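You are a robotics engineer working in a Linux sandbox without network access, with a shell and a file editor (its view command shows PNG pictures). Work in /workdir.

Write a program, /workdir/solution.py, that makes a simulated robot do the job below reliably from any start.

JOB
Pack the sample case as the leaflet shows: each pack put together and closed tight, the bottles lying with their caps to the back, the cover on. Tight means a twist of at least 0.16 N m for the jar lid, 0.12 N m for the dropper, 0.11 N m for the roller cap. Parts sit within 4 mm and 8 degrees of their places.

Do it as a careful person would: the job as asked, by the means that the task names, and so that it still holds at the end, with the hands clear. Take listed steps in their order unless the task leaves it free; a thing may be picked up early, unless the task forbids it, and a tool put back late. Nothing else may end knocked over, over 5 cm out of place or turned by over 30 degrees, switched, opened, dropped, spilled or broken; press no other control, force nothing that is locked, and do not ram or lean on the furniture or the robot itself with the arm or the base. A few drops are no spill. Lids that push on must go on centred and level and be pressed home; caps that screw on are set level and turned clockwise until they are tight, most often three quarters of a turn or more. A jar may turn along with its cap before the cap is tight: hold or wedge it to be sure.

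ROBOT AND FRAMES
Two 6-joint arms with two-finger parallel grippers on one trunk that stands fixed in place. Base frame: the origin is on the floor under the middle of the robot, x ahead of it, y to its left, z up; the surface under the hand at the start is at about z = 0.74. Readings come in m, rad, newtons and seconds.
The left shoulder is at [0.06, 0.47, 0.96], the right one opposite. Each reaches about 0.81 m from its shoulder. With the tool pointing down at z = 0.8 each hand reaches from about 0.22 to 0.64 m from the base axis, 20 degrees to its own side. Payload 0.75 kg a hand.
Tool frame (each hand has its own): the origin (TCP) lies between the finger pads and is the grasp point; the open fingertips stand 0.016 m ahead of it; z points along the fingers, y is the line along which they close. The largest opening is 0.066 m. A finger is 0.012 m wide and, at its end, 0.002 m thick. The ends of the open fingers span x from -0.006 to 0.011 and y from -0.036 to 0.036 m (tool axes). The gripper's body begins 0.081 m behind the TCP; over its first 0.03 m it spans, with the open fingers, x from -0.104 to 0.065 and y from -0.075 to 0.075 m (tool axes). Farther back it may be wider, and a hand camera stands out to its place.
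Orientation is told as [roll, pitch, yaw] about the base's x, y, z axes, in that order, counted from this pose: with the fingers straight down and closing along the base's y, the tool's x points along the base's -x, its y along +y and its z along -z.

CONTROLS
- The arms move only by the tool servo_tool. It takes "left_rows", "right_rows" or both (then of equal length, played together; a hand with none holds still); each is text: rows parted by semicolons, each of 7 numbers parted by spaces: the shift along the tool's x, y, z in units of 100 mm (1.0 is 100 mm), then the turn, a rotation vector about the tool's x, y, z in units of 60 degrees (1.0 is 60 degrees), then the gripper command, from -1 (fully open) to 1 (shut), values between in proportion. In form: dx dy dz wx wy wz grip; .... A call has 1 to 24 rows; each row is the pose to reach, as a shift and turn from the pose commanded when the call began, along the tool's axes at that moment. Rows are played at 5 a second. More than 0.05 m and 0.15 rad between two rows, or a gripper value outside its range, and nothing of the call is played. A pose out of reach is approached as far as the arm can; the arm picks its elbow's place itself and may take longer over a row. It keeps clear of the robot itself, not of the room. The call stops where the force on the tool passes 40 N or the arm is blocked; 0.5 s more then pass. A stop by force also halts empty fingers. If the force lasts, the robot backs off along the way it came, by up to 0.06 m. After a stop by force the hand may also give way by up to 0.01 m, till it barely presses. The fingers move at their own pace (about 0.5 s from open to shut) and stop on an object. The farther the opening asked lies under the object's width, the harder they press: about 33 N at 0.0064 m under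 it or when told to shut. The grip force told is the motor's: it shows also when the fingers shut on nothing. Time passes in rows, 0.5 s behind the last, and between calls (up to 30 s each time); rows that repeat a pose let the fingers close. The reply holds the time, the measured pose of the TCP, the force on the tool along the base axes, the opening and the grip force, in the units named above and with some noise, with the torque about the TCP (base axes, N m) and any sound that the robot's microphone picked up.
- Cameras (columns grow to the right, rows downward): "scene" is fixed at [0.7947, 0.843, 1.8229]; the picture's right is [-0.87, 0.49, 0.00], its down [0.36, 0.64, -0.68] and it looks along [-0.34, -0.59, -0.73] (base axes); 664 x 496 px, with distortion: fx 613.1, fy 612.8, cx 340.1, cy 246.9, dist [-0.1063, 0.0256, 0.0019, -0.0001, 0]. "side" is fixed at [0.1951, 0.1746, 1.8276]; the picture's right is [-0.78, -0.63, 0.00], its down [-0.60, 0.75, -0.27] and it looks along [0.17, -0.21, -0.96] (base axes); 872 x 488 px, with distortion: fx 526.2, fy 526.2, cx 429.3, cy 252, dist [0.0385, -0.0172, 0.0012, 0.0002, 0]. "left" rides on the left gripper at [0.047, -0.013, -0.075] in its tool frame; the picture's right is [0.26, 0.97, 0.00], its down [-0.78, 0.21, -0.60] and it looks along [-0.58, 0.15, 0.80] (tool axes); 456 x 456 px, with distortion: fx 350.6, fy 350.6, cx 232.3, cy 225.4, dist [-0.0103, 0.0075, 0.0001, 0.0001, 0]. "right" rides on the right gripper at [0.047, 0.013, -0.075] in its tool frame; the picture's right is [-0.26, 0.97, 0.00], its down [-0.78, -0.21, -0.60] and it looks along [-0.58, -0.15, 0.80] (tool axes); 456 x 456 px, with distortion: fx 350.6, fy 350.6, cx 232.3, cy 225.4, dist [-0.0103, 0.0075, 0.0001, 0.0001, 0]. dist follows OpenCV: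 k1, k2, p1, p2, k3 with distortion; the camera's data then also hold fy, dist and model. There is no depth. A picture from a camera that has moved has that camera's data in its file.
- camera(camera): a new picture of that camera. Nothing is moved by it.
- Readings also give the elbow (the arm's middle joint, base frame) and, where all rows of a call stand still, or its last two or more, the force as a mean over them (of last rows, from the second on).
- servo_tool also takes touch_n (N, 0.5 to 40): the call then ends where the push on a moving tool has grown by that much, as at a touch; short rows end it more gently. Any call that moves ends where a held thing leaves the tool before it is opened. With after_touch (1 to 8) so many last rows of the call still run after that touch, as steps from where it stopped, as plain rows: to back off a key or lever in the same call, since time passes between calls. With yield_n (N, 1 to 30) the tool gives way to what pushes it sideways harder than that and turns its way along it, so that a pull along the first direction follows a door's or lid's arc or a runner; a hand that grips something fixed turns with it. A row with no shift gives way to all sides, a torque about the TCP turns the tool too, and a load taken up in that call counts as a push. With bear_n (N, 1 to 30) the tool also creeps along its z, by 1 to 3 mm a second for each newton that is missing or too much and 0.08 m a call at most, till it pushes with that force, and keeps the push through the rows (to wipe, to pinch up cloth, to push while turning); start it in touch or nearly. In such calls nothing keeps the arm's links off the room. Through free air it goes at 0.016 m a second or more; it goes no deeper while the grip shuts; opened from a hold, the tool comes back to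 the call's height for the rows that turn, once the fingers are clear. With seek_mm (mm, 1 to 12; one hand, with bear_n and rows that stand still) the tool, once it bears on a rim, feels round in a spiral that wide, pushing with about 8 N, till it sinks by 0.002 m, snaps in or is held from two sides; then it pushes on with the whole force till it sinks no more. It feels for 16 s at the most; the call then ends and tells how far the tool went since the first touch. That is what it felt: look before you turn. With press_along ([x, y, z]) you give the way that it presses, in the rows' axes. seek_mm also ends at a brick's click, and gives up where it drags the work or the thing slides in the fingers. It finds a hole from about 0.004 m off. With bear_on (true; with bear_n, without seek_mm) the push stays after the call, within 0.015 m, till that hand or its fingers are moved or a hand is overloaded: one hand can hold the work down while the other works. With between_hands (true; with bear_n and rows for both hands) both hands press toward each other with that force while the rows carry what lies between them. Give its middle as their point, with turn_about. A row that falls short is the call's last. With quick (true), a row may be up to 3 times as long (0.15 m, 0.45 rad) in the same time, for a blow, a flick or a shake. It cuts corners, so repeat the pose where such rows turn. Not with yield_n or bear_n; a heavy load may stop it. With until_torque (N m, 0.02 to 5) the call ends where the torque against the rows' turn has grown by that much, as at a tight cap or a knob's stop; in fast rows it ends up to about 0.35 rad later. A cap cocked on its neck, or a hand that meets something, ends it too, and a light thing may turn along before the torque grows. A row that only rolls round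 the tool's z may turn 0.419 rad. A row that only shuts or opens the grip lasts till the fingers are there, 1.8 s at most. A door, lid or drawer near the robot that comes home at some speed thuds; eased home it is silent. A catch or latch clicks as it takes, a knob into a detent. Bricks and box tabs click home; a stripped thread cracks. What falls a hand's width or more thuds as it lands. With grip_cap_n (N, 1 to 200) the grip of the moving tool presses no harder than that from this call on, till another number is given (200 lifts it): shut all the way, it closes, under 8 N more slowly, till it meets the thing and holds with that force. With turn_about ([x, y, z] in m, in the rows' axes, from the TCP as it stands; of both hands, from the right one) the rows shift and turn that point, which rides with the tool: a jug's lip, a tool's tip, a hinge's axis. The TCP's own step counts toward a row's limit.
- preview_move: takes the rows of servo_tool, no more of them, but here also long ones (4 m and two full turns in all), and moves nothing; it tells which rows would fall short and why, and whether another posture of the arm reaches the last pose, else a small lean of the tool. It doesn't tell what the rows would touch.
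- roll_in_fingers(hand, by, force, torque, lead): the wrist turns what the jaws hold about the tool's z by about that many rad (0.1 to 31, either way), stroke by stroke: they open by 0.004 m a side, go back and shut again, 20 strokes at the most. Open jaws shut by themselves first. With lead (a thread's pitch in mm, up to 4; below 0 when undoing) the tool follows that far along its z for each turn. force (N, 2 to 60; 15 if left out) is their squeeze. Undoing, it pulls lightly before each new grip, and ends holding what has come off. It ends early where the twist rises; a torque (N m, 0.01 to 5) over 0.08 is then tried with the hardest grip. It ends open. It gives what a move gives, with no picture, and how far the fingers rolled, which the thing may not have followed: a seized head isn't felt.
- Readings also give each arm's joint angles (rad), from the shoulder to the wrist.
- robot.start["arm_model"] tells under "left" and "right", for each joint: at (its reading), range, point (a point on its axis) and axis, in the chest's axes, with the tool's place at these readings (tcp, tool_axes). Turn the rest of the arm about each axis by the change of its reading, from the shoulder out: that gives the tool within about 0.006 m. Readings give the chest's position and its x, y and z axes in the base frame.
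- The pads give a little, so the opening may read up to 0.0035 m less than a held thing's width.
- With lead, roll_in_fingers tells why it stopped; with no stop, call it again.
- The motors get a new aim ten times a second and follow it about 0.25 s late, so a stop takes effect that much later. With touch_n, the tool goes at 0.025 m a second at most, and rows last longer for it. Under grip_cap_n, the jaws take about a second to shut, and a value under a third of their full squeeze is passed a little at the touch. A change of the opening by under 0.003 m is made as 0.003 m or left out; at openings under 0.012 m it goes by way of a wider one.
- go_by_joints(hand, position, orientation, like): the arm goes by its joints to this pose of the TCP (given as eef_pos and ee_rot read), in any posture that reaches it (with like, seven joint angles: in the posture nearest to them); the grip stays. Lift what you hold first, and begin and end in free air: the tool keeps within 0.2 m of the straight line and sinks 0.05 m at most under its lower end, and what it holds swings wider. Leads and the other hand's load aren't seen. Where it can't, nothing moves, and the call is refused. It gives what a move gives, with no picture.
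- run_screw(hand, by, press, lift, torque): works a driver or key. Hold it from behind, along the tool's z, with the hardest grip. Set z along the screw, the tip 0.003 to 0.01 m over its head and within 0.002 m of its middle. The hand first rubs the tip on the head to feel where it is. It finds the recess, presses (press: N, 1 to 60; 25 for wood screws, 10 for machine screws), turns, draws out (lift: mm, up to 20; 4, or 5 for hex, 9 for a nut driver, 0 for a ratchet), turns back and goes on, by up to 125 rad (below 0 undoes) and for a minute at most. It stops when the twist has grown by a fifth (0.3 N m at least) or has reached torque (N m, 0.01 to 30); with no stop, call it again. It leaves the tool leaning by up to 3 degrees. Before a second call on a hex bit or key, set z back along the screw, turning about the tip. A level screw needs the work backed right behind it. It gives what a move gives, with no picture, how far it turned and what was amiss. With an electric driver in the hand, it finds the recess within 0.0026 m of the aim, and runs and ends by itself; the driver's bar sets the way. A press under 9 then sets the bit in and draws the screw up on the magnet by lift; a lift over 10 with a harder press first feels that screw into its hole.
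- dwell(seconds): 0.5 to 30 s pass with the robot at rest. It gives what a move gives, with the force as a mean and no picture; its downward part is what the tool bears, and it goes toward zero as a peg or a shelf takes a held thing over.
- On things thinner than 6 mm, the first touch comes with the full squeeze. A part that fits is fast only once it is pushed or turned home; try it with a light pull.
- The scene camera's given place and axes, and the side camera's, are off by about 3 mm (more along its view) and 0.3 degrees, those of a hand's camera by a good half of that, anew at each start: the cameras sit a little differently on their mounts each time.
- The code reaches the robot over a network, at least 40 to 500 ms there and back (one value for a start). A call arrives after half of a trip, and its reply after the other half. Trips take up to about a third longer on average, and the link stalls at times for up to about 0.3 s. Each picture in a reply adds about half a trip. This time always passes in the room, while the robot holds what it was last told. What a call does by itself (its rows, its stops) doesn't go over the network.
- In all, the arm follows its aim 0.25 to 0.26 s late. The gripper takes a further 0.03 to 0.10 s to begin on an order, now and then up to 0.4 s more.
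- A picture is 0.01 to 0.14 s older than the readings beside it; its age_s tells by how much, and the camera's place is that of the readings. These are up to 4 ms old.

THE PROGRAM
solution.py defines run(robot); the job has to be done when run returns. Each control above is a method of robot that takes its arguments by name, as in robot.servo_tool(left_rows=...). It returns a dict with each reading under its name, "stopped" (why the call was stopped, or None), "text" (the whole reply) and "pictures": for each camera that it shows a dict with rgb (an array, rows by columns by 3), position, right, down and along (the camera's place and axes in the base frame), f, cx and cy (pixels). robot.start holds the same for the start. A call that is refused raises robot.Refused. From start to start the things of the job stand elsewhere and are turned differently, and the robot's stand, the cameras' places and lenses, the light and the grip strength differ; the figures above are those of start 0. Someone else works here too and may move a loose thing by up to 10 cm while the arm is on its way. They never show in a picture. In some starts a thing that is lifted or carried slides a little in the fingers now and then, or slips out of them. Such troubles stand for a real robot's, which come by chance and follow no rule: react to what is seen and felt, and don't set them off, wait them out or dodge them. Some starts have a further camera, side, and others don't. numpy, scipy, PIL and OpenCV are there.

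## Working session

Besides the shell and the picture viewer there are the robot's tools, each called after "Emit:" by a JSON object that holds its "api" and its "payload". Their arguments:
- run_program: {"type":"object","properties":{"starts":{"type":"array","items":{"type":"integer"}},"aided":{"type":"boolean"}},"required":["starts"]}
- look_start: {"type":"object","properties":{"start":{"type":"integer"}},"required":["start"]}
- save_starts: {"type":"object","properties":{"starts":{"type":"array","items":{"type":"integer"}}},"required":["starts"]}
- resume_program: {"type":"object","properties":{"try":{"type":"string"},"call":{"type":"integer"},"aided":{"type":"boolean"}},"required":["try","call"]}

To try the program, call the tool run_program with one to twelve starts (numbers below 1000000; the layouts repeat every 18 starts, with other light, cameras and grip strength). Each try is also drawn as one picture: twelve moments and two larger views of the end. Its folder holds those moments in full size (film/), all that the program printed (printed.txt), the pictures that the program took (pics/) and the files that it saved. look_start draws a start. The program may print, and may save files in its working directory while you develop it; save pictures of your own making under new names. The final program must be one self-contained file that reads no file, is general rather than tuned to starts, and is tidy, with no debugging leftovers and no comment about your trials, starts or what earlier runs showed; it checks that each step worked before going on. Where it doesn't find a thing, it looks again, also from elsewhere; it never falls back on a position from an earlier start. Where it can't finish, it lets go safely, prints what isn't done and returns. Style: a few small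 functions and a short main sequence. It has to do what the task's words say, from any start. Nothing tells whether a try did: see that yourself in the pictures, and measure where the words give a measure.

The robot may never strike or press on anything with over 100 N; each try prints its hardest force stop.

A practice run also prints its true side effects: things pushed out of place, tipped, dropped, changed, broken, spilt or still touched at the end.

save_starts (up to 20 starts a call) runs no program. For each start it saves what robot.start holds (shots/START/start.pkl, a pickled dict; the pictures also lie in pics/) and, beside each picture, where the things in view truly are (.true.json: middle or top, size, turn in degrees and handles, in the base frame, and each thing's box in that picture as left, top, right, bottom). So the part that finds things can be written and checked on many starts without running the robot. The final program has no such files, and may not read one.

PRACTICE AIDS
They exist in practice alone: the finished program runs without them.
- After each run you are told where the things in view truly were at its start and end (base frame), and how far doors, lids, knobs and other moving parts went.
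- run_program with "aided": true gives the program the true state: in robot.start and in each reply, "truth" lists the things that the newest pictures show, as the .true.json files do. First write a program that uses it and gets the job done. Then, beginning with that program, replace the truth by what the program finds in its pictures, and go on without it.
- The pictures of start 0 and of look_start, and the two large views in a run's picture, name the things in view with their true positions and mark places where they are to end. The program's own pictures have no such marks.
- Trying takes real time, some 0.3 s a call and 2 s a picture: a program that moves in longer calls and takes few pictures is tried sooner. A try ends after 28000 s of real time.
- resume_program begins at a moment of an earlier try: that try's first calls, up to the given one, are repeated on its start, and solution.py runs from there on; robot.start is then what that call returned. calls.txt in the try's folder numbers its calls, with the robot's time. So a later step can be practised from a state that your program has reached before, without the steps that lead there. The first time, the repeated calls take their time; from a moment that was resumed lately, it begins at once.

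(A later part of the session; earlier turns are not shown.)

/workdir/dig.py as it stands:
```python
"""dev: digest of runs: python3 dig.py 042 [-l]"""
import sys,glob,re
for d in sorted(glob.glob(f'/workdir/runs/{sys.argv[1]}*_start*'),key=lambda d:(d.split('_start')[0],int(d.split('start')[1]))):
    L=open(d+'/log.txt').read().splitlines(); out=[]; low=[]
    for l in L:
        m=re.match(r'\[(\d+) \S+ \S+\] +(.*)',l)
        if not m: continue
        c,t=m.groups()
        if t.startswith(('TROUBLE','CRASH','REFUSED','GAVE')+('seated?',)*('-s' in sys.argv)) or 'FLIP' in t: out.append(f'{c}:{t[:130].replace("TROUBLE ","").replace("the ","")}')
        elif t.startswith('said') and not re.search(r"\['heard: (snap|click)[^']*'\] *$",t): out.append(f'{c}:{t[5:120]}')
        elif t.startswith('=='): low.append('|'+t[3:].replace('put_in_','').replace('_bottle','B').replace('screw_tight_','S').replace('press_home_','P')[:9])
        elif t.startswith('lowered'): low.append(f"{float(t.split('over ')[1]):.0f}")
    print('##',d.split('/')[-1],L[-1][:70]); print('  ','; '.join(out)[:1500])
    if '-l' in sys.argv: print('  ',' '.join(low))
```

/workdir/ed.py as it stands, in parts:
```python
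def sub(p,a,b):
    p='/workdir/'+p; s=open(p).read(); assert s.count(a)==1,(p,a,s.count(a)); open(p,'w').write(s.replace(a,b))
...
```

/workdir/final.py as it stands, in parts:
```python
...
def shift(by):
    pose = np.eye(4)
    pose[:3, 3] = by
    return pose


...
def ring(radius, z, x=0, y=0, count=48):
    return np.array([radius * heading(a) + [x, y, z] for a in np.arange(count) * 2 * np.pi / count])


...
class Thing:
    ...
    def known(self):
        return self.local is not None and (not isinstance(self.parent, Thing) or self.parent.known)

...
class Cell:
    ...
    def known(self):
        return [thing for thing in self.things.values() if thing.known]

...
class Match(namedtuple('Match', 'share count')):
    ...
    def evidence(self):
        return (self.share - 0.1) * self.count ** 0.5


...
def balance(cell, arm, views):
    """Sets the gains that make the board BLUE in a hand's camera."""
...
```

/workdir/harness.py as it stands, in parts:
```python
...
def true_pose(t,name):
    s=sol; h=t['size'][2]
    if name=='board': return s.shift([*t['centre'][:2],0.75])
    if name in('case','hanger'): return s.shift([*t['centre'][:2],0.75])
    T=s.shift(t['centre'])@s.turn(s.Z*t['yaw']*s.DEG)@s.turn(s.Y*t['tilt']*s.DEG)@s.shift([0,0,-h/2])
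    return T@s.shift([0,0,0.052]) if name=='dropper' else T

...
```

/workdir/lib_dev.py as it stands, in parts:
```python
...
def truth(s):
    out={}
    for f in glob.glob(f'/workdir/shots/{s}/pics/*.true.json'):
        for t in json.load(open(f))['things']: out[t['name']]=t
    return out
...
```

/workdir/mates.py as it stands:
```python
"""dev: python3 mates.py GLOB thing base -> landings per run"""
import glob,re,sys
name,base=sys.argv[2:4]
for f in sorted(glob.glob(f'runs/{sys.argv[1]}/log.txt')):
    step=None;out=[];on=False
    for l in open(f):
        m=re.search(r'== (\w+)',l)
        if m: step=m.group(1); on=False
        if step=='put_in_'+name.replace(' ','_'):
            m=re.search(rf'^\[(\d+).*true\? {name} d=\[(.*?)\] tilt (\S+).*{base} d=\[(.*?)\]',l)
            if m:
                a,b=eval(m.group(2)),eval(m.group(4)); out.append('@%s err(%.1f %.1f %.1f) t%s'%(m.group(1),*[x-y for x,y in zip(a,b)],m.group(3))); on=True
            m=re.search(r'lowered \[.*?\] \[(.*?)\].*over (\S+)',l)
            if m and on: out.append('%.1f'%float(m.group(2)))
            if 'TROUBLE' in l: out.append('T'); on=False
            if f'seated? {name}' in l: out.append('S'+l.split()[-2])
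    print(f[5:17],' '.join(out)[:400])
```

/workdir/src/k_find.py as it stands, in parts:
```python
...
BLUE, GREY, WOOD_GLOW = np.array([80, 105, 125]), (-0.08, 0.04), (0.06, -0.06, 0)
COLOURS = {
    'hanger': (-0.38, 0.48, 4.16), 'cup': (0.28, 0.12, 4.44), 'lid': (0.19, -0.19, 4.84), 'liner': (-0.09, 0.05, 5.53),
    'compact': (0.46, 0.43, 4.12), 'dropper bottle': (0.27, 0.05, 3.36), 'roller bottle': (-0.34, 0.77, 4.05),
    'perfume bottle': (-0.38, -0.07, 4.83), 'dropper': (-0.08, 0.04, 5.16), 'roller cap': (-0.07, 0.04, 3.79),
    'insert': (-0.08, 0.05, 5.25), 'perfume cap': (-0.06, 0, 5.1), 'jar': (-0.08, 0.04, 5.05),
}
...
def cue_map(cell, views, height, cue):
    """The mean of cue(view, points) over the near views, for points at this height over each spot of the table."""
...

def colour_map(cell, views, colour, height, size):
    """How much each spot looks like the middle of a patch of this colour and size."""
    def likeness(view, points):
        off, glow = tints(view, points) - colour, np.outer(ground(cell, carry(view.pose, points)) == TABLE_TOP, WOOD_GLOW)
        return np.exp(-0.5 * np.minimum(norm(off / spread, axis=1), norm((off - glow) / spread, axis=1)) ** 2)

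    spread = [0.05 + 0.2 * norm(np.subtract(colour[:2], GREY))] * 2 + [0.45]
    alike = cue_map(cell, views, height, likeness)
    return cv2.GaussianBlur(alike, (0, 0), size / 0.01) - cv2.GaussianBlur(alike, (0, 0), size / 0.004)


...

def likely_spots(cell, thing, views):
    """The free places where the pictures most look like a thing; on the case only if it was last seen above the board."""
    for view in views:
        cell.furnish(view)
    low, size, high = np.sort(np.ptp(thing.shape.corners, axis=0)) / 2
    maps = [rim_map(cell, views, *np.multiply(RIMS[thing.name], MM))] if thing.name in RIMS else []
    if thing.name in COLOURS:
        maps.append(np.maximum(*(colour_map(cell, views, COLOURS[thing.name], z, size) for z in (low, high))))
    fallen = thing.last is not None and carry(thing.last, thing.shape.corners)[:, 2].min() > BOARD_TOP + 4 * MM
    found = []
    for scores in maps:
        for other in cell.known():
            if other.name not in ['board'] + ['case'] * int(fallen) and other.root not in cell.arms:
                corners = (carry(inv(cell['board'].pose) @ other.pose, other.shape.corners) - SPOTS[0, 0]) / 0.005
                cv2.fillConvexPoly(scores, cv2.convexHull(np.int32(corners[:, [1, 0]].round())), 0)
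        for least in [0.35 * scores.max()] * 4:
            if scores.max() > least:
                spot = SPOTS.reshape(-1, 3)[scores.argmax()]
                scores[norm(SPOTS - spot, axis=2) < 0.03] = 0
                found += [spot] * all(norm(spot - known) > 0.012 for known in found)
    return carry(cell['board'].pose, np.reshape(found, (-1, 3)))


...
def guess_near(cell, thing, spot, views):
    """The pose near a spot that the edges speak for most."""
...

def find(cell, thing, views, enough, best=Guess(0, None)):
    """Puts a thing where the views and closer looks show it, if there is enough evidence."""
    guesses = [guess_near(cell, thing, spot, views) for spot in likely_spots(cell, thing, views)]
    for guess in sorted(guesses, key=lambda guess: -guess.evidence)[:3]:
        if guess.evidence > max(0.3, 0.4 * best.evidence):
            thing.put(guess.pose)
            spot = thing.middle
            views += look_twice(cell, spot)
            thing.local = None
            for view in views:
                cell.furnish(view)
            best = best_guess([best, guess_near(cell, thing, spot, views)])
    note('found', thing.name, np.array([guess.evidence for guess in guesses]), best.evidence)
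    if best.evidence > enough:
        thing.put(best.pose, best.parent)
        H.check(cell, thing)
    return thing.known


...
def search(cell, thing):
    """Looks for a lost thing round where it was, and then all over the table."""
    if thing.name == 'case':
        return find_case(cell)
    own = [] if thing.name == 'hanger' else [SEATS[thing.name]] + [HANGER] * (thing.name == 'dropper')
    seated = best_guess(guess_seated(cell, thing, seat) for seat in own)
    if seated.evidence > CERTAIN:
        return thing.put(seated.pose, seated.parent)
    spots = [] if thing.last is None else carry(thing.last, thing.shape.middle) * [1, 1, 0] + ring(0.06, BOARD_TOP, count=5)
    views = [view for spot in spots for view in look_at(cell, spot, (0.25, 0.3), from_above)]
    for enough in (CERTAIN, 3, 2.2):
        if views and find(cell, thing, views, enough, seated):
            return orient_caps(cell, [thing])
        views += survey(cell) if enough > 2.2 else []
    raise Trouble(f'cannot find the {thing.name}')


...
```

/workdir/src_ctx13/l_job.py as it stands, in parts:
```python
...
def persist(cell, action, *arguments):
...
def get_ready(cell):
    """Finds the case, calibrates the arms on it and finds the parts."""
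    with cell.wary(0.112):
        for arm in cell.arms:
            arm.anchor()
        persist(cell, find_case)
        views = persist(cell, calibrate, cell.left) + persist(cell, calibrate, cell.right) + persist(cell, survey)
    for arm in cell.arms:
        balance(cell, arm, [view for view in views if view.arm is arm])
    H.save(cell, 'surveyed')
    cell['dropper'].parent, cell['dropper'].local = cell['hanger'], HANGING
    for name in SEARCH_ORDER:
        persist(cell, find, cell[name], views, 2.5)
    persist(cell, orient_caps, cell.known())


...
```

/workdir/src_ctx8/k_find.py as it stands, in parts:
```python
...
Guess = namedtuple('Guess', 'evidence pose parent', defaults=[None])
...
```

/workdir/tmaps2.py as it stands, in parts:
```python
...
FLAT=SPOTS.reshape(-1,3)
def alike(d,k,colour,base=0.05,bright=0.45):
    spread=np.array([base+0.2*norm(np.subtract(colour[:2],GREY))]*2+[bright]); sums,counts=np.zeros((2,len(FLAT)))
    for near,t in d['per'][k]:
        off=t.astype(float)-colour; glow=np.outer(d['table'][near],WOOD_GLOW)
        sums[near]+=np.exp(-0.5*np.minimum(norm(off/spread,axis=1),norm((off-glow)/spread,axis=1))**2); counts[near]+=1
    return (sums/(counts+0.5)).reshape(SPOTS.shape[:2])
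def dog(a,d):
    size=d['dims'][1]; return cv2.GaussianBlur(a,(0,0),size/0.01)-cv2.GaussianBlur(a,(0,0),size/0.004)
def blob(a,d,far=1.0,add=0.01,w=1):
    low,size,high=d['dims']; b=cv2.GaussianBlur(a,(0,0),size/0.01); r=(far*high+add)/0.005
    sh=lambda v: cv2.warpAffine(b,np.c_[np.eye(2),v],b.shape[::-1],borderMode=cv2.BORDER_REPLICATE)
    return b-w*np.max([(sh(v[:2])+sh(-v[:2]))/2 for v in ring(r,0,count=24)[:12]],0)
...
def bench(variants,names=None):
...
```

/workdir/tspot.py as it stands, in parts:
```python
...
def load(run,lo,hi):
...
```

View /workdir/view/a.png

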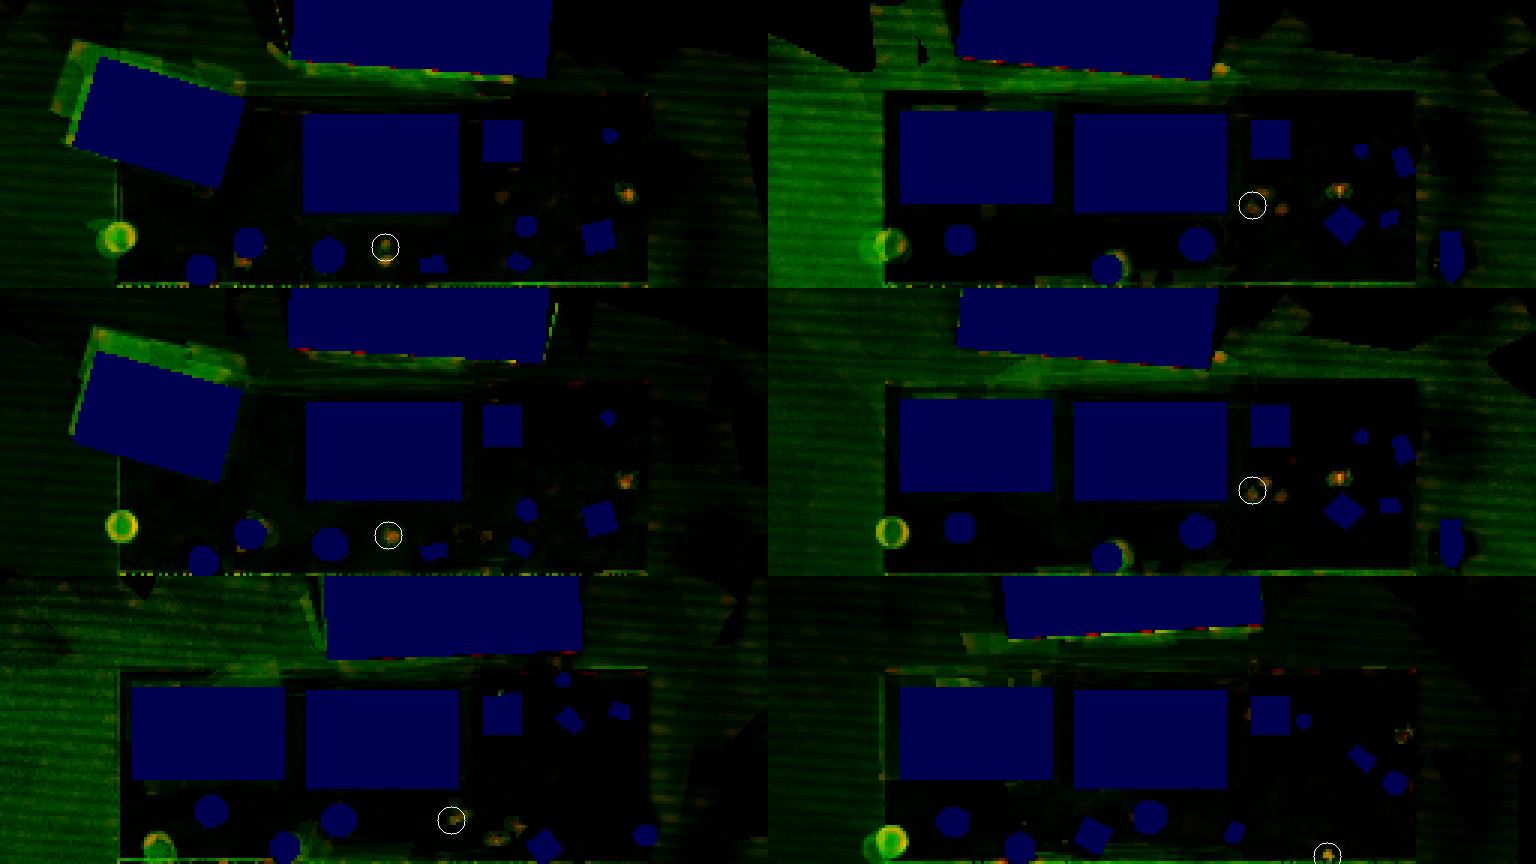

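```bash
cd /workdir; cat > tmaps4.py <<'EOF'
import tmaps2
from tmaps2 import *
r0=tmaps2.rank
def rank2(scores,d): return r0(scores,dict(d,mask=cv2.erode(d['mask'],np.ones((3,3)))))
tmaps2.rank=rank2
z=np.zeros(3)
names=list(COLOURS)[int(sys.argv[1])::2]
bench({'dog':(z,{},dog),'blob.07':(z,dict(base=0.07),blob),'blob.07n':(z,dict(base=0.07),lambda a,d:blob(a,d,1,0.005)),'blob.09':(z,dict(base=0.09),blob)},names)
EOF
(timeout 570 python3 tmaps4.py 0 > m0.txt 2>&1 &  timeout 570 python3 tmaps4.py 1 > m1.txt 2>&1; wait); cat m0.txt m1.txt | cut -c1-170
```

```text
compact        blob.07    first 44 top4 44/44 margin p10 1.98 p50 4.00 []
compact        blob.07n   first 43 top4 44/44 margin p10 1.80 p50 3.49 []
compact        blob.09    first 44 top4 44/44 margin p10 2.03 p50 3.94 []
compact        dog        first 44 top4 44/44 margin p10 1.40 p50 2.11 []
hanger         blob.07    first 29 top4 41/44 margin p10 0.60 p50 1.14 [('135', 12), ('200', 4), ('201', 3), ('219', 3), ('222', 3), ('236', 12)]
hanger         blob.07n   first 25 top4 42/44 margin p10 0.53 p50 1.05 [('135', 12), ('139', 3), ('200', 3), ('201', 3), ('219', 3), ('222', 3), ('236', 12)]
hanger         blob.09    first 26 top4 39/44 margin p10 0.34 p50 1.09 [('135', 12), ('141', 12), ('200', 12), ('201', 3), ('213', 3), ('219', 3), ('222', 5), ('236', 12)
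hanger         dog        first 37 top4 43/44 margin p10 0.91 p50 1.18 [('236', 7)]
insert         blob.07    first 36 top4 40/44 margin p10 0.63 p50 1.57 [('129', 11), ('133', 12), ('201', 3), ('203', 4), ('205', 6)]
insert         blob.07n   first 37 top4 41/44 margin p10 0.77 p50 1.63 [('129', 3), ('133', 12), ('201', 10), ('203', 3), ('205', 7)]
insert         blob.09    first 37 top4 40/44 margin p10 0.64 p50 1.44 [('129', 6), ('133', 12), ('201', 3), ('203', 7), ('205', 7)]
insert         dog        first 33 top4 35/44 margin p10 0.15 p50 1.38 [('129', 12), ('133', 12), ('201', 12), ('203', 9), ('205', 12), ('215', 3), ('219', 4), ('222', 12
jar            blob.07    first 37 top4 40/44 margin p10 0.72 p50 1.71 [('127', 4), ('131', 5), ('202', 4), ('220', 8)]
jar            blob.07n   first 36 top4 39/44 margin p10 0.61 p50 1.64 [('127', 5), ('131', 5), ('202', 4), ('204', 12), ('220', 6)]
jar            blob.09    first 38 top4 44/44 margin p10 0.91 p50 1.67 []
jar            dog        first 22 top4 25/44 margin p10 0.00 p50 0.95 [('127', 12), ('131', 12), ('135', 12), ('136', 3), ('141', 7), ('200', 4), ('202', 12), ('204', 12
lid            blob.07    first 43 top4 44/44 margin p10 1.81 p50 3.03 []
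lid            blob.07n   first 43 top4 44/44 margin p10 1.67 p50 3.00 []
lid            blob.09    first 43 top4 44/44 margin p10 1.71 p50 2.81 []
lid            dog        first 42 top4 44/44 margin p10 1.47 p50 2.11 []
roller bottle  blob.07    first 44 top4 44/44 margin p10 2.59 p50 4.18 []
roller bottle  blob.07n   first 44 top4 44/44 margin p10 2.82 p50 5.21 []
roller bottle  blob.09    first 44 top4 44/44 margin p10 2.61 p50 4.06 []
roller bottle  dog        first 44 top4 44/44 margin p10 1.77 p50 2.78 []
cup            blob.07    first 44 top4 44/44 margin p10 2.49 p50 3.48 []
cup            blob.07n   first 44 top4 44/44 margin p10 2.59 p50 3.47 []
cup            blob.09    first 44 top4 44/44 margin p10 2.19 p50 3.17 []
cup            dog        first 44 top4 44/44 margin p10 2.33 p50 3.76 []
dropper bottle blob.07    first 43 top4 44/44 margin p10 1.80 p50 3.13 []
dropper bottle blob.07n   first 43 top4 44/44 margin p10 1.89 p50 3.44 []
dropper bottle blob.09    first 44 top4 44/44 margin p10 1.93 p50 3.05 []
dropper bottle dog        first 42 top4 44/44 margin p10 1.24 p50 2.39 []
liner          blob.07    first 44 top4 44/44 margin p10 1.24 p50 2.14 []
liner          blob.07n   first 43 top4 44/44 margin p10 1.17 p50 2.18 []
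liner          blob.09    first 44 top4 44/44 margin p10 1.29 p50 2.07 []
liner          dog        first 39 top4 41/44 margin p10 1.00 p50 1.78 [('218', 6), ('220', 5), ('230', 9)]
perfume bottle blob.07    first 43 top4 44/44 margin p10 1.44 p50 2.60 []
perfume bottle blob.07n   first 43 top4 44/44 margin p10 1.59 p50 3.25 []
perfume bottle blob.09    first 43 top4 44/44 margin p10 1.38 p50 2.53 [('127', 3)]
perfume bottle dog        first 43 top4 44/44 margin p10 1.35 p50 2.39 []
perfume cap    blob.07    first 36 top4 42/44 margin p10 0.84 p50 1.52 [('202', 6), ('215', 8), ('233', 3)]
perfume cap    blob.07n   first 34 top4 42/44 margin p10 0.80 p50 1.48 [('131', 3), ('202', 4), ('215', 8)]
perfume cap    blob.09    first 35 top4 41/44 margin p10 0.85 p50 1.45 [('131', 3), ('202', 8), ('215', 8), ('233', 5)]
perfume cap    dog        first 15 top4 27/44 margin p10 0.00 p50 0.89 [('131', 12), ('132', 7), ('135', 4), ('138', 12), ('141', 6), ('202', 12), ('203', 6), ('204', 12)
roller cap     blob.07    first 44 top4 44/44 margin p10 2.43 p50 3.98 []
roller cap     blob.07n   first 44 top4 44/44 margin p10 2.07 p50 3.47 []
roller cap     blob.09    first 44 top4 44/44 margin p10 2.03 p50 3.52 []
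roller cap     dog        first 44 top4 44/44 margin p10 1.74 p50 2.94 []
```

```bash
cd /workdir; sed -i 's/def alike(d,k,colour,base=0.05,bright=0.45):/def alike(d,k,colour,base=0.05,bright=0.45,g=0.2):/; s/base+0.2\*norm/base+g*norm/' tmaps2.py; cat > tmaps4.py <<'EOF'
import tmaps2
from tmaps2 import *
r0=tmaps2.rank
def rank2(scores,d): return r0(scores,dict(d,mask=cv2.erode(d['mask'],np.ones((3,3)))))
tmaps2.rank=rank2
z=np.zeros(3)
names=[['hanger','insert','perfume bottle'],['jar','perfume cap','liner','cup']][int(sys.argv[1])]
def both(a,d,k=1):
    return blob(a,d,1,0.007)+k*dog(a,d)
bench({'blob':(z,dict(base=0.075,g=0.12),lambda a,d:blob(a,d,1,0.007)),'both':(z,dict(base=0.075,g=0.12),both),'both.5':(z,dict(base=0.075,g=0.12),lambda a,d:both(a,d,.4)),'blob.g0':(z,dict(base=0.08,g=0.05),lambda a,d:blob(a,d,1,0.007))},names)
EOF
(timeout 570 python3 tmaps4.py 0 > m0.txt 2>&1 &  timeout 570 python3 tmaps4.py 1 > m1.txt 2>&1; wait); cat m0.txt m1.txt | cut -c1-170
```

```text
hanger         blob       first 33 top4 43/44 margin p10 0.75 p50 1.26 [('219', 3), ('236', 10)]
hanger         blob.g0    first 35 top4 43/44 margin p10 0.73 p50 1.34 [('139', 3), ('236', 5)]
hanger         both       first 36 top4 43/44 margin p10 0.83 p50 1.28 [('236', 8)]
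hanger         both.5     first 34 top4 43/44 margin p10 0.77 p50 1.26 [('236', 8)]
insert         blob       first 36 top4 40/44 margin p10 0.70 p50 1.66 [('129', 6), ('133', 12), ('201', 4), ('203', 3), ('205', 7)]
insert         blob.g0    first 37 top4 39/44 margin p10 0.70 p50 1.64 [('129', 5), ('133', 12), ('201', 4), ('203', 4), ('205', 7)]
insert         both       first 36 top4 39/44 margin p10 0.72 p50 1.52 [('129', 11), ('133', 12), ('201', 11), ('203', 4), ('205', 12)]
insert         both.5     first 37 top4 40/44 margin p10 0.70 p50 1.58 [('129', 6), ('133', 12), ('201', 10), ('203', 3), ('205', 8)]
perfume bottle blob       first 43 top4 44/44 margin p10 1.52 p50 3.03 []
perfume bottle blob.g0    first 43 top4 44/44 margin p10 1.59 p50 3.08 []
perfume bottle both       first 43 top4 44/44 margin p10 1.57 p50 2.83 []
perfume bottle both.5     first 43 top4 44/44 margin p10 1.61 p50 2.96 []
cup            blob       first 44 top4 44/44 margin p10 2.86 p50 4.26 []
cup            blob.g0    first 44 top4 44/44 margin p10 3.47 p50 5.18 []
cup            both       first 44 top4 44/44 margin p10 2.64 p50 4.12 []
cup            both.5     first 44 top4 44/44 margin p10 2.66 p50 4.21 []
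jar            blob       first 37 top4 40/44 margin p10 0.68 p50 1.62 [('127', 3), ('131', 4), ('202', 4), ('204', 12), ('220', 5)]
jar            blob.g0    first 37 top4 43/44 margin p10 0.78 p50 1.65 [('202', 3), ('204', 12)]
jar            both       first 36 top4 38/44 margin p10 0.69 p50 1.30 [('127', 5), ('131', 9), ('202', 12), ('204', 12), ('220', 12), ('221', 6)]
jar            both.5     first 36 top4 41/44 margin p10 0.87 p50 1.48 [('127', 3), ('202', 8), ('204', 12), ('220', 7)]
liner          blob       first 43 top4 44/44 margin p10 1.24 p50 2.13 []
liner          blob.g0    first 44 top4 44/44 margin p10 1.26 p50 2.09 []
liner          both       first 44 top4 44/44 margin p10 1.30 p50 1.95 []
liner          both.5     first 44 top4 44/44 margin p10 1.29 p50 2.17 []
perfume cap    blob       first 34 top4 41/44 margin p10 0.82 p50 1.49 [('202', 5), ('215', 9), ('233', 5)]
perfume cap    blob.g0    first 34 top4 41/44 margin p10 0.83 p50 1.47 [('202', 5), ('213', 3), ('215', 9), ('233', 5)]
perfume cap    both       first 29 top4 40/44 margin p10 0.72 p50 1.25 [('131', 4), ('202', 9), ('203', 3), ('215', 12), ('221', 3), ('233', 12)]
perfume cap    both.5     first 33 top4 41/44 margin p10 0.76 p50 1.40 [('131', 3), ('202', 7), ('215', 12), ('221', 3), ('233', 9)]
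```

```bash
cd /workdir; rm -rf src_ctx14; cp -r src src_ctx14; cat ed.py; python3 - <<'EOF'
from ed import *
p='src/k_find.py'
sub(p,'''def colour_map(cell, views, colour, height, size):
    """How much each spot looks like the middle of a patch of this colour and size."""''','''def colour_map(cell, views, colour, height, size, reach):
    """How much each spot looks like the middle of a patch of this colour and size that does not run on beyond reach."""''')
sub(p,'''    spread = [0.05 + 0.2 * norm(np.subtract(colour[:2], GREY))] * 2 + [0.45]
    alike = cue_map(cell, views, height, likeness)
    return cv2.GaussianBlur(alike, (0, 0), size / 0.01) - cv2.GaussianBlur(alike, (0, 0), size / 0.004)
''','''    spread = [0.08 + 0.08 * norm(np.subtract(colour[:2], GREY))] * 2 + [0.45]
    alike = cv2.GaussianBlur(cue_map(cell, views, height, likeness), (0, 0), size / 0.01)
    around = [cv2.warpAffine(alike, np.c_[np.eye(2), step[:2]], alike.shape[::-1], borderMode=cv2.BORDER_REPLICATE)
              for step in ring(reach / 0.005, 0, count=24)]
    return alike - np.add(around[:12], around[12:]).max(0) / 2
''')
sub(p,'''def likely_spots(cell, thing, views):''','''def likely_spots(cell, thing, views, count):''')
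sub(p,'''colour_map(cell, views, COLOURS[thing.name], z, size) for z''','''colour_map(cell, views, COLOURS[thing.name], z, size, high + 7 * MM) for z''')
sub(p,'''                cv2.fillConvexPoly(scores, cv2.convexHull(np.int32(corners[:, [1, 0]].round())), 0)
        for least in [0.35 * scores.max()] * 4:''','''                hull = cv2.convexHull(np.int32(corners[:, [1, 0]].round()))
                cv2.polylines(cv2.fillConvexPoly(scores, hull, 0), [hull], True, 0, 2)
        for least in [1.3 / count * scores.max()] * count:''')
sub(p,'''def find(cell, thing, views, enough, best=Guess(0, None)):
    """Puts a thing where the views and closer looks show it, if there is enough evidence."""
    guesses = [guess_near(cell, thing, spot, views) for spot in likely_spots(cell, thing, views)]''','''def find(cell, thing, views, enough, count, best=Guess(0, None)):
    """Tries so many spots and puts a thing where the views and closer looks show it, if there is enough evidence."""
    guesses = [guess_near(cell, thing, spot, views) for spot in likely_spots(cell, thing, views, count)]''')
sub(p,'''    for enough in (CERTAIN, 3, 2.2):
        if views and find(cell, thing, views, enough, seated):''','''    for enough, count in ((CERTAIN, 5), (3, 9), (2.2, 18)):
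        if views and find(cell, thing, views, enough, count, seated):''')
sub('src/l_job.py','''persist(cell, find, cell[name], views, 2.5)''','''persist(cell, find, cell[name], views, 2.5, 5)''')
EOF
grep -n "find(cell\|likely_spots\|colour_map" src/*.py | cut -c1-150; grep -n "def ring" -A4 src/*.py
python3 mates.py '059*' insert "roller bottle" | cut -c1-200 | head -60
```

```text
def sub(p,a,b):
    p='/workdir/'+p; s=open(p).read(); assert s.count(a)==1,(p,a,s.count(a)); open(p,'w').write(s.replace(a,b))
def cut(p,a,b,new):
    """replaces from the start of a up to the start of b (or the end)"""
    p='/workdir/'+p; s=open(p).read(); i=s.index(a); j=s.index(b,i+1) if b else len(s); open(p,'w').write(s[:i]+new+s[j:])
src/k_find.py:127:def colour_map(cell, views, colour, height, size, reach):
src/k_find.py:153:def likely_spots(cell, thing, views, count):
src/k_find.py:160:        maps.append(np.maximum(*(colour_map(cell, views, COLOURS[thing.name], z, size, high + 7 * MM) for z in (low, high))))
src/k_find.py:366:def find(cell, thing, views, enough, count, best=Guess(0, None)):
src/k_find.py:368:    guesses = [guess_near(cell, thing, spot, views) for spot in likely_spots(cell, thing, views, count)]
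src/k_find.py:402:        if views and find(cell, thing, views, enough, count, seated):
src/a_geom.py:88:def ring(radius, z, x=0, y=0, count=48):
src/a_geom.py-89-    return np.array([radius * heading(a) + [x, y, z] for a in np.arange(count) * 2 * np.pi / count])
src/a_geom.py-90-
src/a_geom.py-91-
src/a_geom.py-92-def rectangle(length, width, z, x=0, y=0):
059_start222 
059_start223 @837 err(-0.8 0.7 0.6) t0/2 5.3 4.7 9.2 9.9 9.1 9.6 9.3 4.8 4.8
059_start224 @773 err(-0.7 0.1 1.3) t0/2 4.7 4.7 9.5 10.2 4.7
059_start225 @1073 err(1.1 0.1 1.0) t1/3 9.0 9.1 9.0 8.9 4.7 4.6
059_start226 @820 err(-0.2 -0.4 1.8) t0/2 5.2 5.6 10.2 9.9 5.1
059_start230 @760 err(0.1 0.0 0.8) t0/1 2.7
059_start231 T @802 err(-0.7 -0.7 -1.3) t2/1 0.9
059_start233 @857 err(0.6 -1.9 1.2) t0/2 9.9 4.1
059_start236 @795 err(-0.1 0.8 0.2) t1/3 3.7
059_start237 @776 err(0.7 2.5 -0.6) t1/3 1.4
059_start238 
```

```bash
cd /workdir; cat > tspot4.py <<'EOF'
from tspot import *
for run,last,hi in (('059_start222',215,113),('059_start238',211,114)):
    cell,views=load(run,7,last)
    for arm in cell.arms: balance(cell,arm,[v for v in views if v.arm is arm and int(v.tag)<=hi])
    th=cell['insert']; print([t.name for t in cell.known()])
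    cell['cover'].known or cell['cover'].put(shift(np.array([-.002,-.001,0]))@H.true_pose(views[-1].truth['cover'],'cover'))
    for spot in likely_spots(cell,th,views,5): g=guess_near(cell,th,spot,views); print(spot.round(3),round(g.evidence,2))
EOF
python3 tspot4.py; python3 dig.py 059_start225 | cut -c1-200 | head -70
```

```text
['case', 'board', 'leaflet', 'hanger', 'cup', 'liner', 'lid', 'dropper bottle', 'dropper', 'roller bottle', 'roller cap', 'perfume bottle', 'compact', 'cover']
[0.369 0.427 0.75 ] -0.29
[ 0.354 -0.277  0.75 ] 2.08
[ 0.549 -0.428  0.75 ] 0.84
[0.394 0.462 0.75 ] 1.33
[0.339 0.268 0.75 ] 0.22
['case', 'board', 'leaflet', 'hanger', 'cup', 'liner', 'lid', 'dropper bottle', 'dropper', 'roller bottle', 'roller cap', 'perfume bottle', 'compact', 'cover']
[ 0.543 -0.39   0.75 ] 6.46
[0.4  0.41 0.75] -0.42
[0.395 0.375 0.75 ] -0.29
[0.405 0.47  0.75 ] 0.16
[0.37  0.395 0.75 ] 0.22
```

```bash
cd /workdir; grep -n "TROUBLE" runs/059_start2{25,31,36,37}/log.txt | cut -c1-160; cat seg.sh
```

```text
runs/059_start225/log.txt:1324:[593 1104s cpu197] TROUBLE the dropper bottle is not where it was
runs/059_start225/log.txt:1679:[805 1440s cpu242] TROUBLE found no place to stand the dropper bottle
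runs/059_start225/log.txt:1689:[813 1450s cpu243] TROUBLE the dropper bottle is not where it was
runs/059_start225/log.txt:2336:[1324 2192s cpu281] TROUBLE the roller bottle does not seem to be in its seat
runs/059_start231/log.txt:863:[734 1366s cpu203] TROUBLE the roller cap is not where it was
runs/059_start236/log.txt:693:[322 720s cpu168] TROUBLE the cup is not where it was
runs/059_start236/log.txt:930:[868 1562s cpu208] TROUBLE found no way to set the roller cap down
runs/059_start237/log.txt:1012:[994 1745s cpu264] TROUBLE the perfume cap is not where it was
runs/059_start237/log.txt:1125:[1120 1917s cpu275] TROUBLE the perfume bottle slipped out of the right hand
#!/bin/bash
# seg.sh RUN from to
awk -F'[][ ]' -v a=$2 -v b=$3 '$2>=a && $2<=b' runs/$1/log.txt | sed 's/ cpu[0-9]*\]/]/' | cut -c1-${4:-220}
```

```bash
cd /workdir; ./seg.sh 059_start225 570 860 170 | grep -v "  adjust" | head -120
```

```text
[570 1080s]   said servo_tool ['head pan, tilt: [0.037, 1.03]'] 
[571 1081s]   said servo_tool ['head pan, tilt: [0.037, 1.03]'] 
[572 1082s]   said servo_tool ['head pan, tilt: [0.037, 1.03]'] 
[573 1083s]   said servo_tool ['head pan, tilt: [0.037, 1.03]'] 
[574 1084s]   said servo_tool ['head pan, tilt: [0.037, 1.03]'] 
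[575 1085s]   said servo_tool ['head pan, tilt: [0.037, 1.03]'] 
[576 1086s]   said servo_tool ['head pan, tilt: [0.037, 1.03]'] 
[577 1087s]   said servo_tool ['head pan, tilt: [0.037, 1.03]'] 
[578 1088s]   said servo_tool ['head pan, tilt: [0.037, 1.03]'] 
[579 1089s]   said servo_tool ['head pan, tilt: [0.037, 1.03]'] 
[580 1090s]   said servo_tool ['head pan, tilt: [0.037, 1.03]'] 
[581 1091s]   said servo_tool ['head pan, tilt: [0.037, 1.03]'] 
[582 1092s]   said servo_tool ['head pan, tilt: [0.037, 1.03]'] 
[582 1092s]     lowered [-2.6, -1.7, -1.0, -0.9, -1.6, -1.1, -1.5, -0.3, -1.5, -2.2, -1.1, -0.6, 0.8, -0.1] [-2.3, -3.27, -1.26] tips 65.605 over 1.261
[583 1093s]   said servo_tool ['head pan, tilt: [0.037, 1.03]'] 
[584 1094s]   said servo_tool ['head pan, tilt: [0.037, 1.03]'] 
[585 1095s]   said servo_tool ['head pan, tilt: [0.037, 1.03]'] 
[586 1096s]   said dwell ['head pan, tilt: [0.037, 1.03]'] 
[588 1098s]   said servo_tool ['head pan, tilt: [0.037, 1.03]'] 
[589 1099s]   said dwell ['head pan, tilt: [0.037, 1.03]'] 
[591 1103s]   said servo_tool ['head pan, tilt: [0.037, 1.03]'] 
[592 1104s]   said dwell ['head pan, tilt: [0.037, 1.03]'] 
[593 1104s] TROUBLE the dropper bottle is not where it was
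[594 1105s]   said go_by_joints ['head pan, tilt: [0.037, 1.03]'] 
[595 1106s]   said servo_tool ['head pan, tilt: [0.037, 1.03]'] 
[596 1107s]   said servo_tool ['head pan, tilt: [0.037, 1.03]'] 
[597 1108s]   said go_by_joints ['head pan, tilt: [0.037, 1.03]'] 
[598 1114s]   said servo_tool ['head pan, tilt: [0.037, 1.03]'] 
[599 1114s]   said servo_tool ['head pan, tilt: [0.037, 1.03]'] 
[600 1116s]   said dwell ['head pan, tilt: [0.037, 1.03]'] 
[602 1119s]   said servo_tool ['head pan, tilt: [0.037, 1.03]'] 
[603 1120s]   said dwell ['head pan, tilt: [0.037, 1.03]'] 
[605 1123s]   said servo_tool ['head pan, tilt: [0.037, 1.03]'] 
[606 1124s]   said dwell ['head pan, tilt: [0.037, 1.03]'] 
[608 1126s]   said servo_tool ['head pan, tilt: [0.037, 1.03]'] 
[609 1127s]   said dwell ['head pan, tilt: [0.037, 1.03]'] 
[611 1129s]   said servo_tool ['head pan, tilt: [0.037, 1.03]'] 
[612 1130s]   said dwell ['head pan, tilt: [0.037, 1.03]'] 
[614 1134s]   said servo_tool ['head pan, tilt: [0.037, 1.03]'] 
[615 1135s]   said dwell ['head pan, tilt: [0.037, 1.03]'] 
[617 1140s]   said servo_tool ['head pan, tilt: [0.037, 1.03]'] 
[618 1141s]   said servo_tool ['head pan, tilt: [0.037, 1.03]'] 
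[619 1142s]   said dwell ['head pan, tilt: [0.037, 1.03]'] 
[621 1146s]   said servo_tool ['head pan, tilt: [0.037, 1.03]'] 
[622 1146s]   said dwell ['head pan, tilt: [0.037, 1.03]'] 
[624 1152s]   said servo_tool ['head pan, tilt: [0.037, 1.03]'] 
[625 1153s]   said servo_tool ['head pan, tilt: [0.037, 1.03]'] 
[626 1154s]   said dwell ['head pan, tilt: [0.037, 1.03]'] 
[627 1154s] found dropper bottle [10.88, 10.46, 4.28] 12.217
[627 1154s]     true? dropper bottle d=[3.2, 1.9, 0.2] tilt 90/90 yaw -142/-123
[628 1157s]   said servo_tool ['head pan, tilt: [0.037, 1.03]'] 
[629 1158s]   said dwell ['head pan, tilt: [0.037, 1.03]'] 
[631 1163s]   said servo_tool ['head pan, tilt: [0.037, 1.03]'] 
[632 1165s]   said servo_tool ['head pan, tilt: [0.037, 1.03]'] 
[633 1166s]   said dwell ['head pan, tilt: [0.037, 1.03]'] 
[634 1166s] seated? dropper -0.48 -0.48 True
[635 1172s]   said servo_tool ['head pan, tilt: [0.037, 1.03]'] 
[636 1174s]   said dwell ['head pan, tilt: [0.037, 1.03]'] 
[638 1177s]   said servo_tool ['head pan, tilt: [0.037, 1.03]'] 
[639 1178s]   said dwell ['head pan, tilt: [0.037, 1.03]'] 
[640 1178s] seated? dropper -0.383 -0.383 True
[641 1183s]   said servo_tool ['head pan, tilt: [0.037, 1.03]'] 
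[642 1184s]   said dwell ['head pan, tilt: [0.037, 1.03]'] 
[644 1187s]   said servo_tool ['head pan, tilt: [0.037, 1.03]'] 
[645 1188s]   said dwell ['head pan, tilt: [0.037, 1.03]'] 
[647 1190s]   said servo_tool ['head pan, tilt: [0.037, 1.03]'] 
[648 1191s]   said dwell ['head pan, tilt: [0.037, 1.03]'] 
[650 1193s]   said servo_tool ['head pan, tilt: [0.037, 1.03]'] 
[651 1194s]   said dwell ['head pan, tilt: [0.037, 1.03]'] 
[653 1197s]   said servo_tool ['head pan, tilt: [0.037, 1.03]'] 
[654 1198s]   said dwell ['head pan, tilt: [0.037, 1.03]'] 
[656 1207s]   said servo_tool ['head pan, tilt: [0.037, 1.03]'] 
[657 1208s]   said dwell ['head pan, tilt: [0.037, 1.03]'] 
[659 1211s]   said servo_tool ['head pan, tilt: [0.037, 1.03]'] 
[660 1212s]   said dwell ['head pan, tilt: [0.037, 1.03]'] 
[662 1220s]   said servo_tool ['head pan, tilt: [0.037, 1.03]'] 
[663 1221s]   said dwell ['head pan, tilt: [0.037, 1.03]'] 
[665 1224s]   said servo_tool ['head pan, tilt: [0.037, 1.03]'] 
[666 1225s]   said dwell ['head pan, tilt: [0.037, 1.03]'] 
[668 1232s]   said servo_tool ['head pan, tilt: [0.037, 1.03]'] 
[669 1236s]   said servo_tool ['head pan, tilt: [0.037, 1.03]'] 
[670 1237s]   said dwell ['head pan, tilt: [0.037, 1.03]'] 
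[672 1242s]   said servo_tool ['head pan, tilt: [0.037, 1.03]'] 
[673 1242s]   said dwell ['head pan, tilt: [0.037, 1.03]'] 
[674 1242s] found dropper [0.88, 1.21, 2.19, 1.69] 0.612
[675 1249s]   said servo_tool ['head pan, tilt: [0.037, 1.03]'] 
[676 1251s]   said servo_tool ['head pan, tilt: [0.037, 1.03]'] 
[677 1252s]   said dwell ['head pan, tilt: [0.037, 1.03]'] 
[679 1254s]   said servo_tool ['head pan, tilt: [0.037, 1.03]'] 
[680 1256s]   said dwell ['head pan, tilt: [0.037, 1.03]'] 
[682 1258s]   said servo_tool ['head pan, tilt: [0.037, 1.03]'] 
[683 1259s]   said dwell ['head pan, tilt: [0.037, 1.03]'] 
[685 1262s]   said servo_tool ['head pan, tilt: [0.037, 1.03]'] 
[686 1263s]   said dwell ['head pan, tilt: [0.037, 1.03]'] 
[688 1265s]   said servo_tool ['head pan, tilt: [0.037, 1.03]'] 
[689 1266s]   said dwell ['head pan, tilt: [0.037, 1.03]'] 
[691 1269s]   said servo_tool ['head pan, tilt: [0.037, 1.03]'] 
[692 1270s]   said dwell ['head pan, tilt: [0.037, 1.03]'] 
[694 1275s]   said servo_tool ['head pan, tilt: [0.037, 1.03]'] 
[695 1276s]   said dwell ['head pan, tilt: [0.037, 1.03]'] 
[697 1278s]   said servo_tool ['head pan, tilt: [0.037, 1.03]'] 
[698 1279s]   said dwell ['head pan, tilt: [0.037, 1.03]'] 
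[700 1285s]   said servo_tool ['head pan, tilt: [0.037, 1.03]'] 
[701 1288s]   said servo_tool ['head pan, tilt: [0.037, 1.03]'] 
[702 1292s]   said servo_tool ['head pan, tilt: [0.037, 1.03]'] 
[703 1293s]   said dwell ['head pan, tilt: [0.037, 1.03]'] 
[705 1297s]   said servo_tool ['head pan, tilt: [0.037, 1.03]'] 
[706 1298s]   said dwell ['head pan, tilt: [0.037, 1.03]'] 
[708 1301s]   said servo_tool ['head pan, tilt: [0.037, 1.03]'] 
[709 1302s]   said dwell ['head pan, tilt: [0.037, 1.03]'] 
[711 1305s]   said servo_tool ['head pan, tilt: [0.037, 1.03]'] 
[712 1306s]   said dwell ['head pan, tilt: [0.037, 1.03]'] 
[714 1310s]   said servo_tool ['head pan, tilt: [0.037, 1.03]'] 
[715 1311s]   said dwell ['head pan, tilt: [0.037, 1.03]'] 
[717 1313s]   said servo_tool ['head pan, tilt: [0.037, 1.03]'] 
[718 1314s]   said dwell ['head pan, tilt: [0.037, 1.03]'] 
[720 1318s]   said servo_tool ['head pan, tilt: [0.037, 1.03]'] 
[721 1319s]   said dwell ['head pan, tilt: [0.037, 1.03]'] 
[723 1322s]   said servo_tool ['head pan, tilt: [0.037, 1.03]'] 
[724 1323s]   said dwell ['head pan, tilt: [0.037, 1.03]'] 
```

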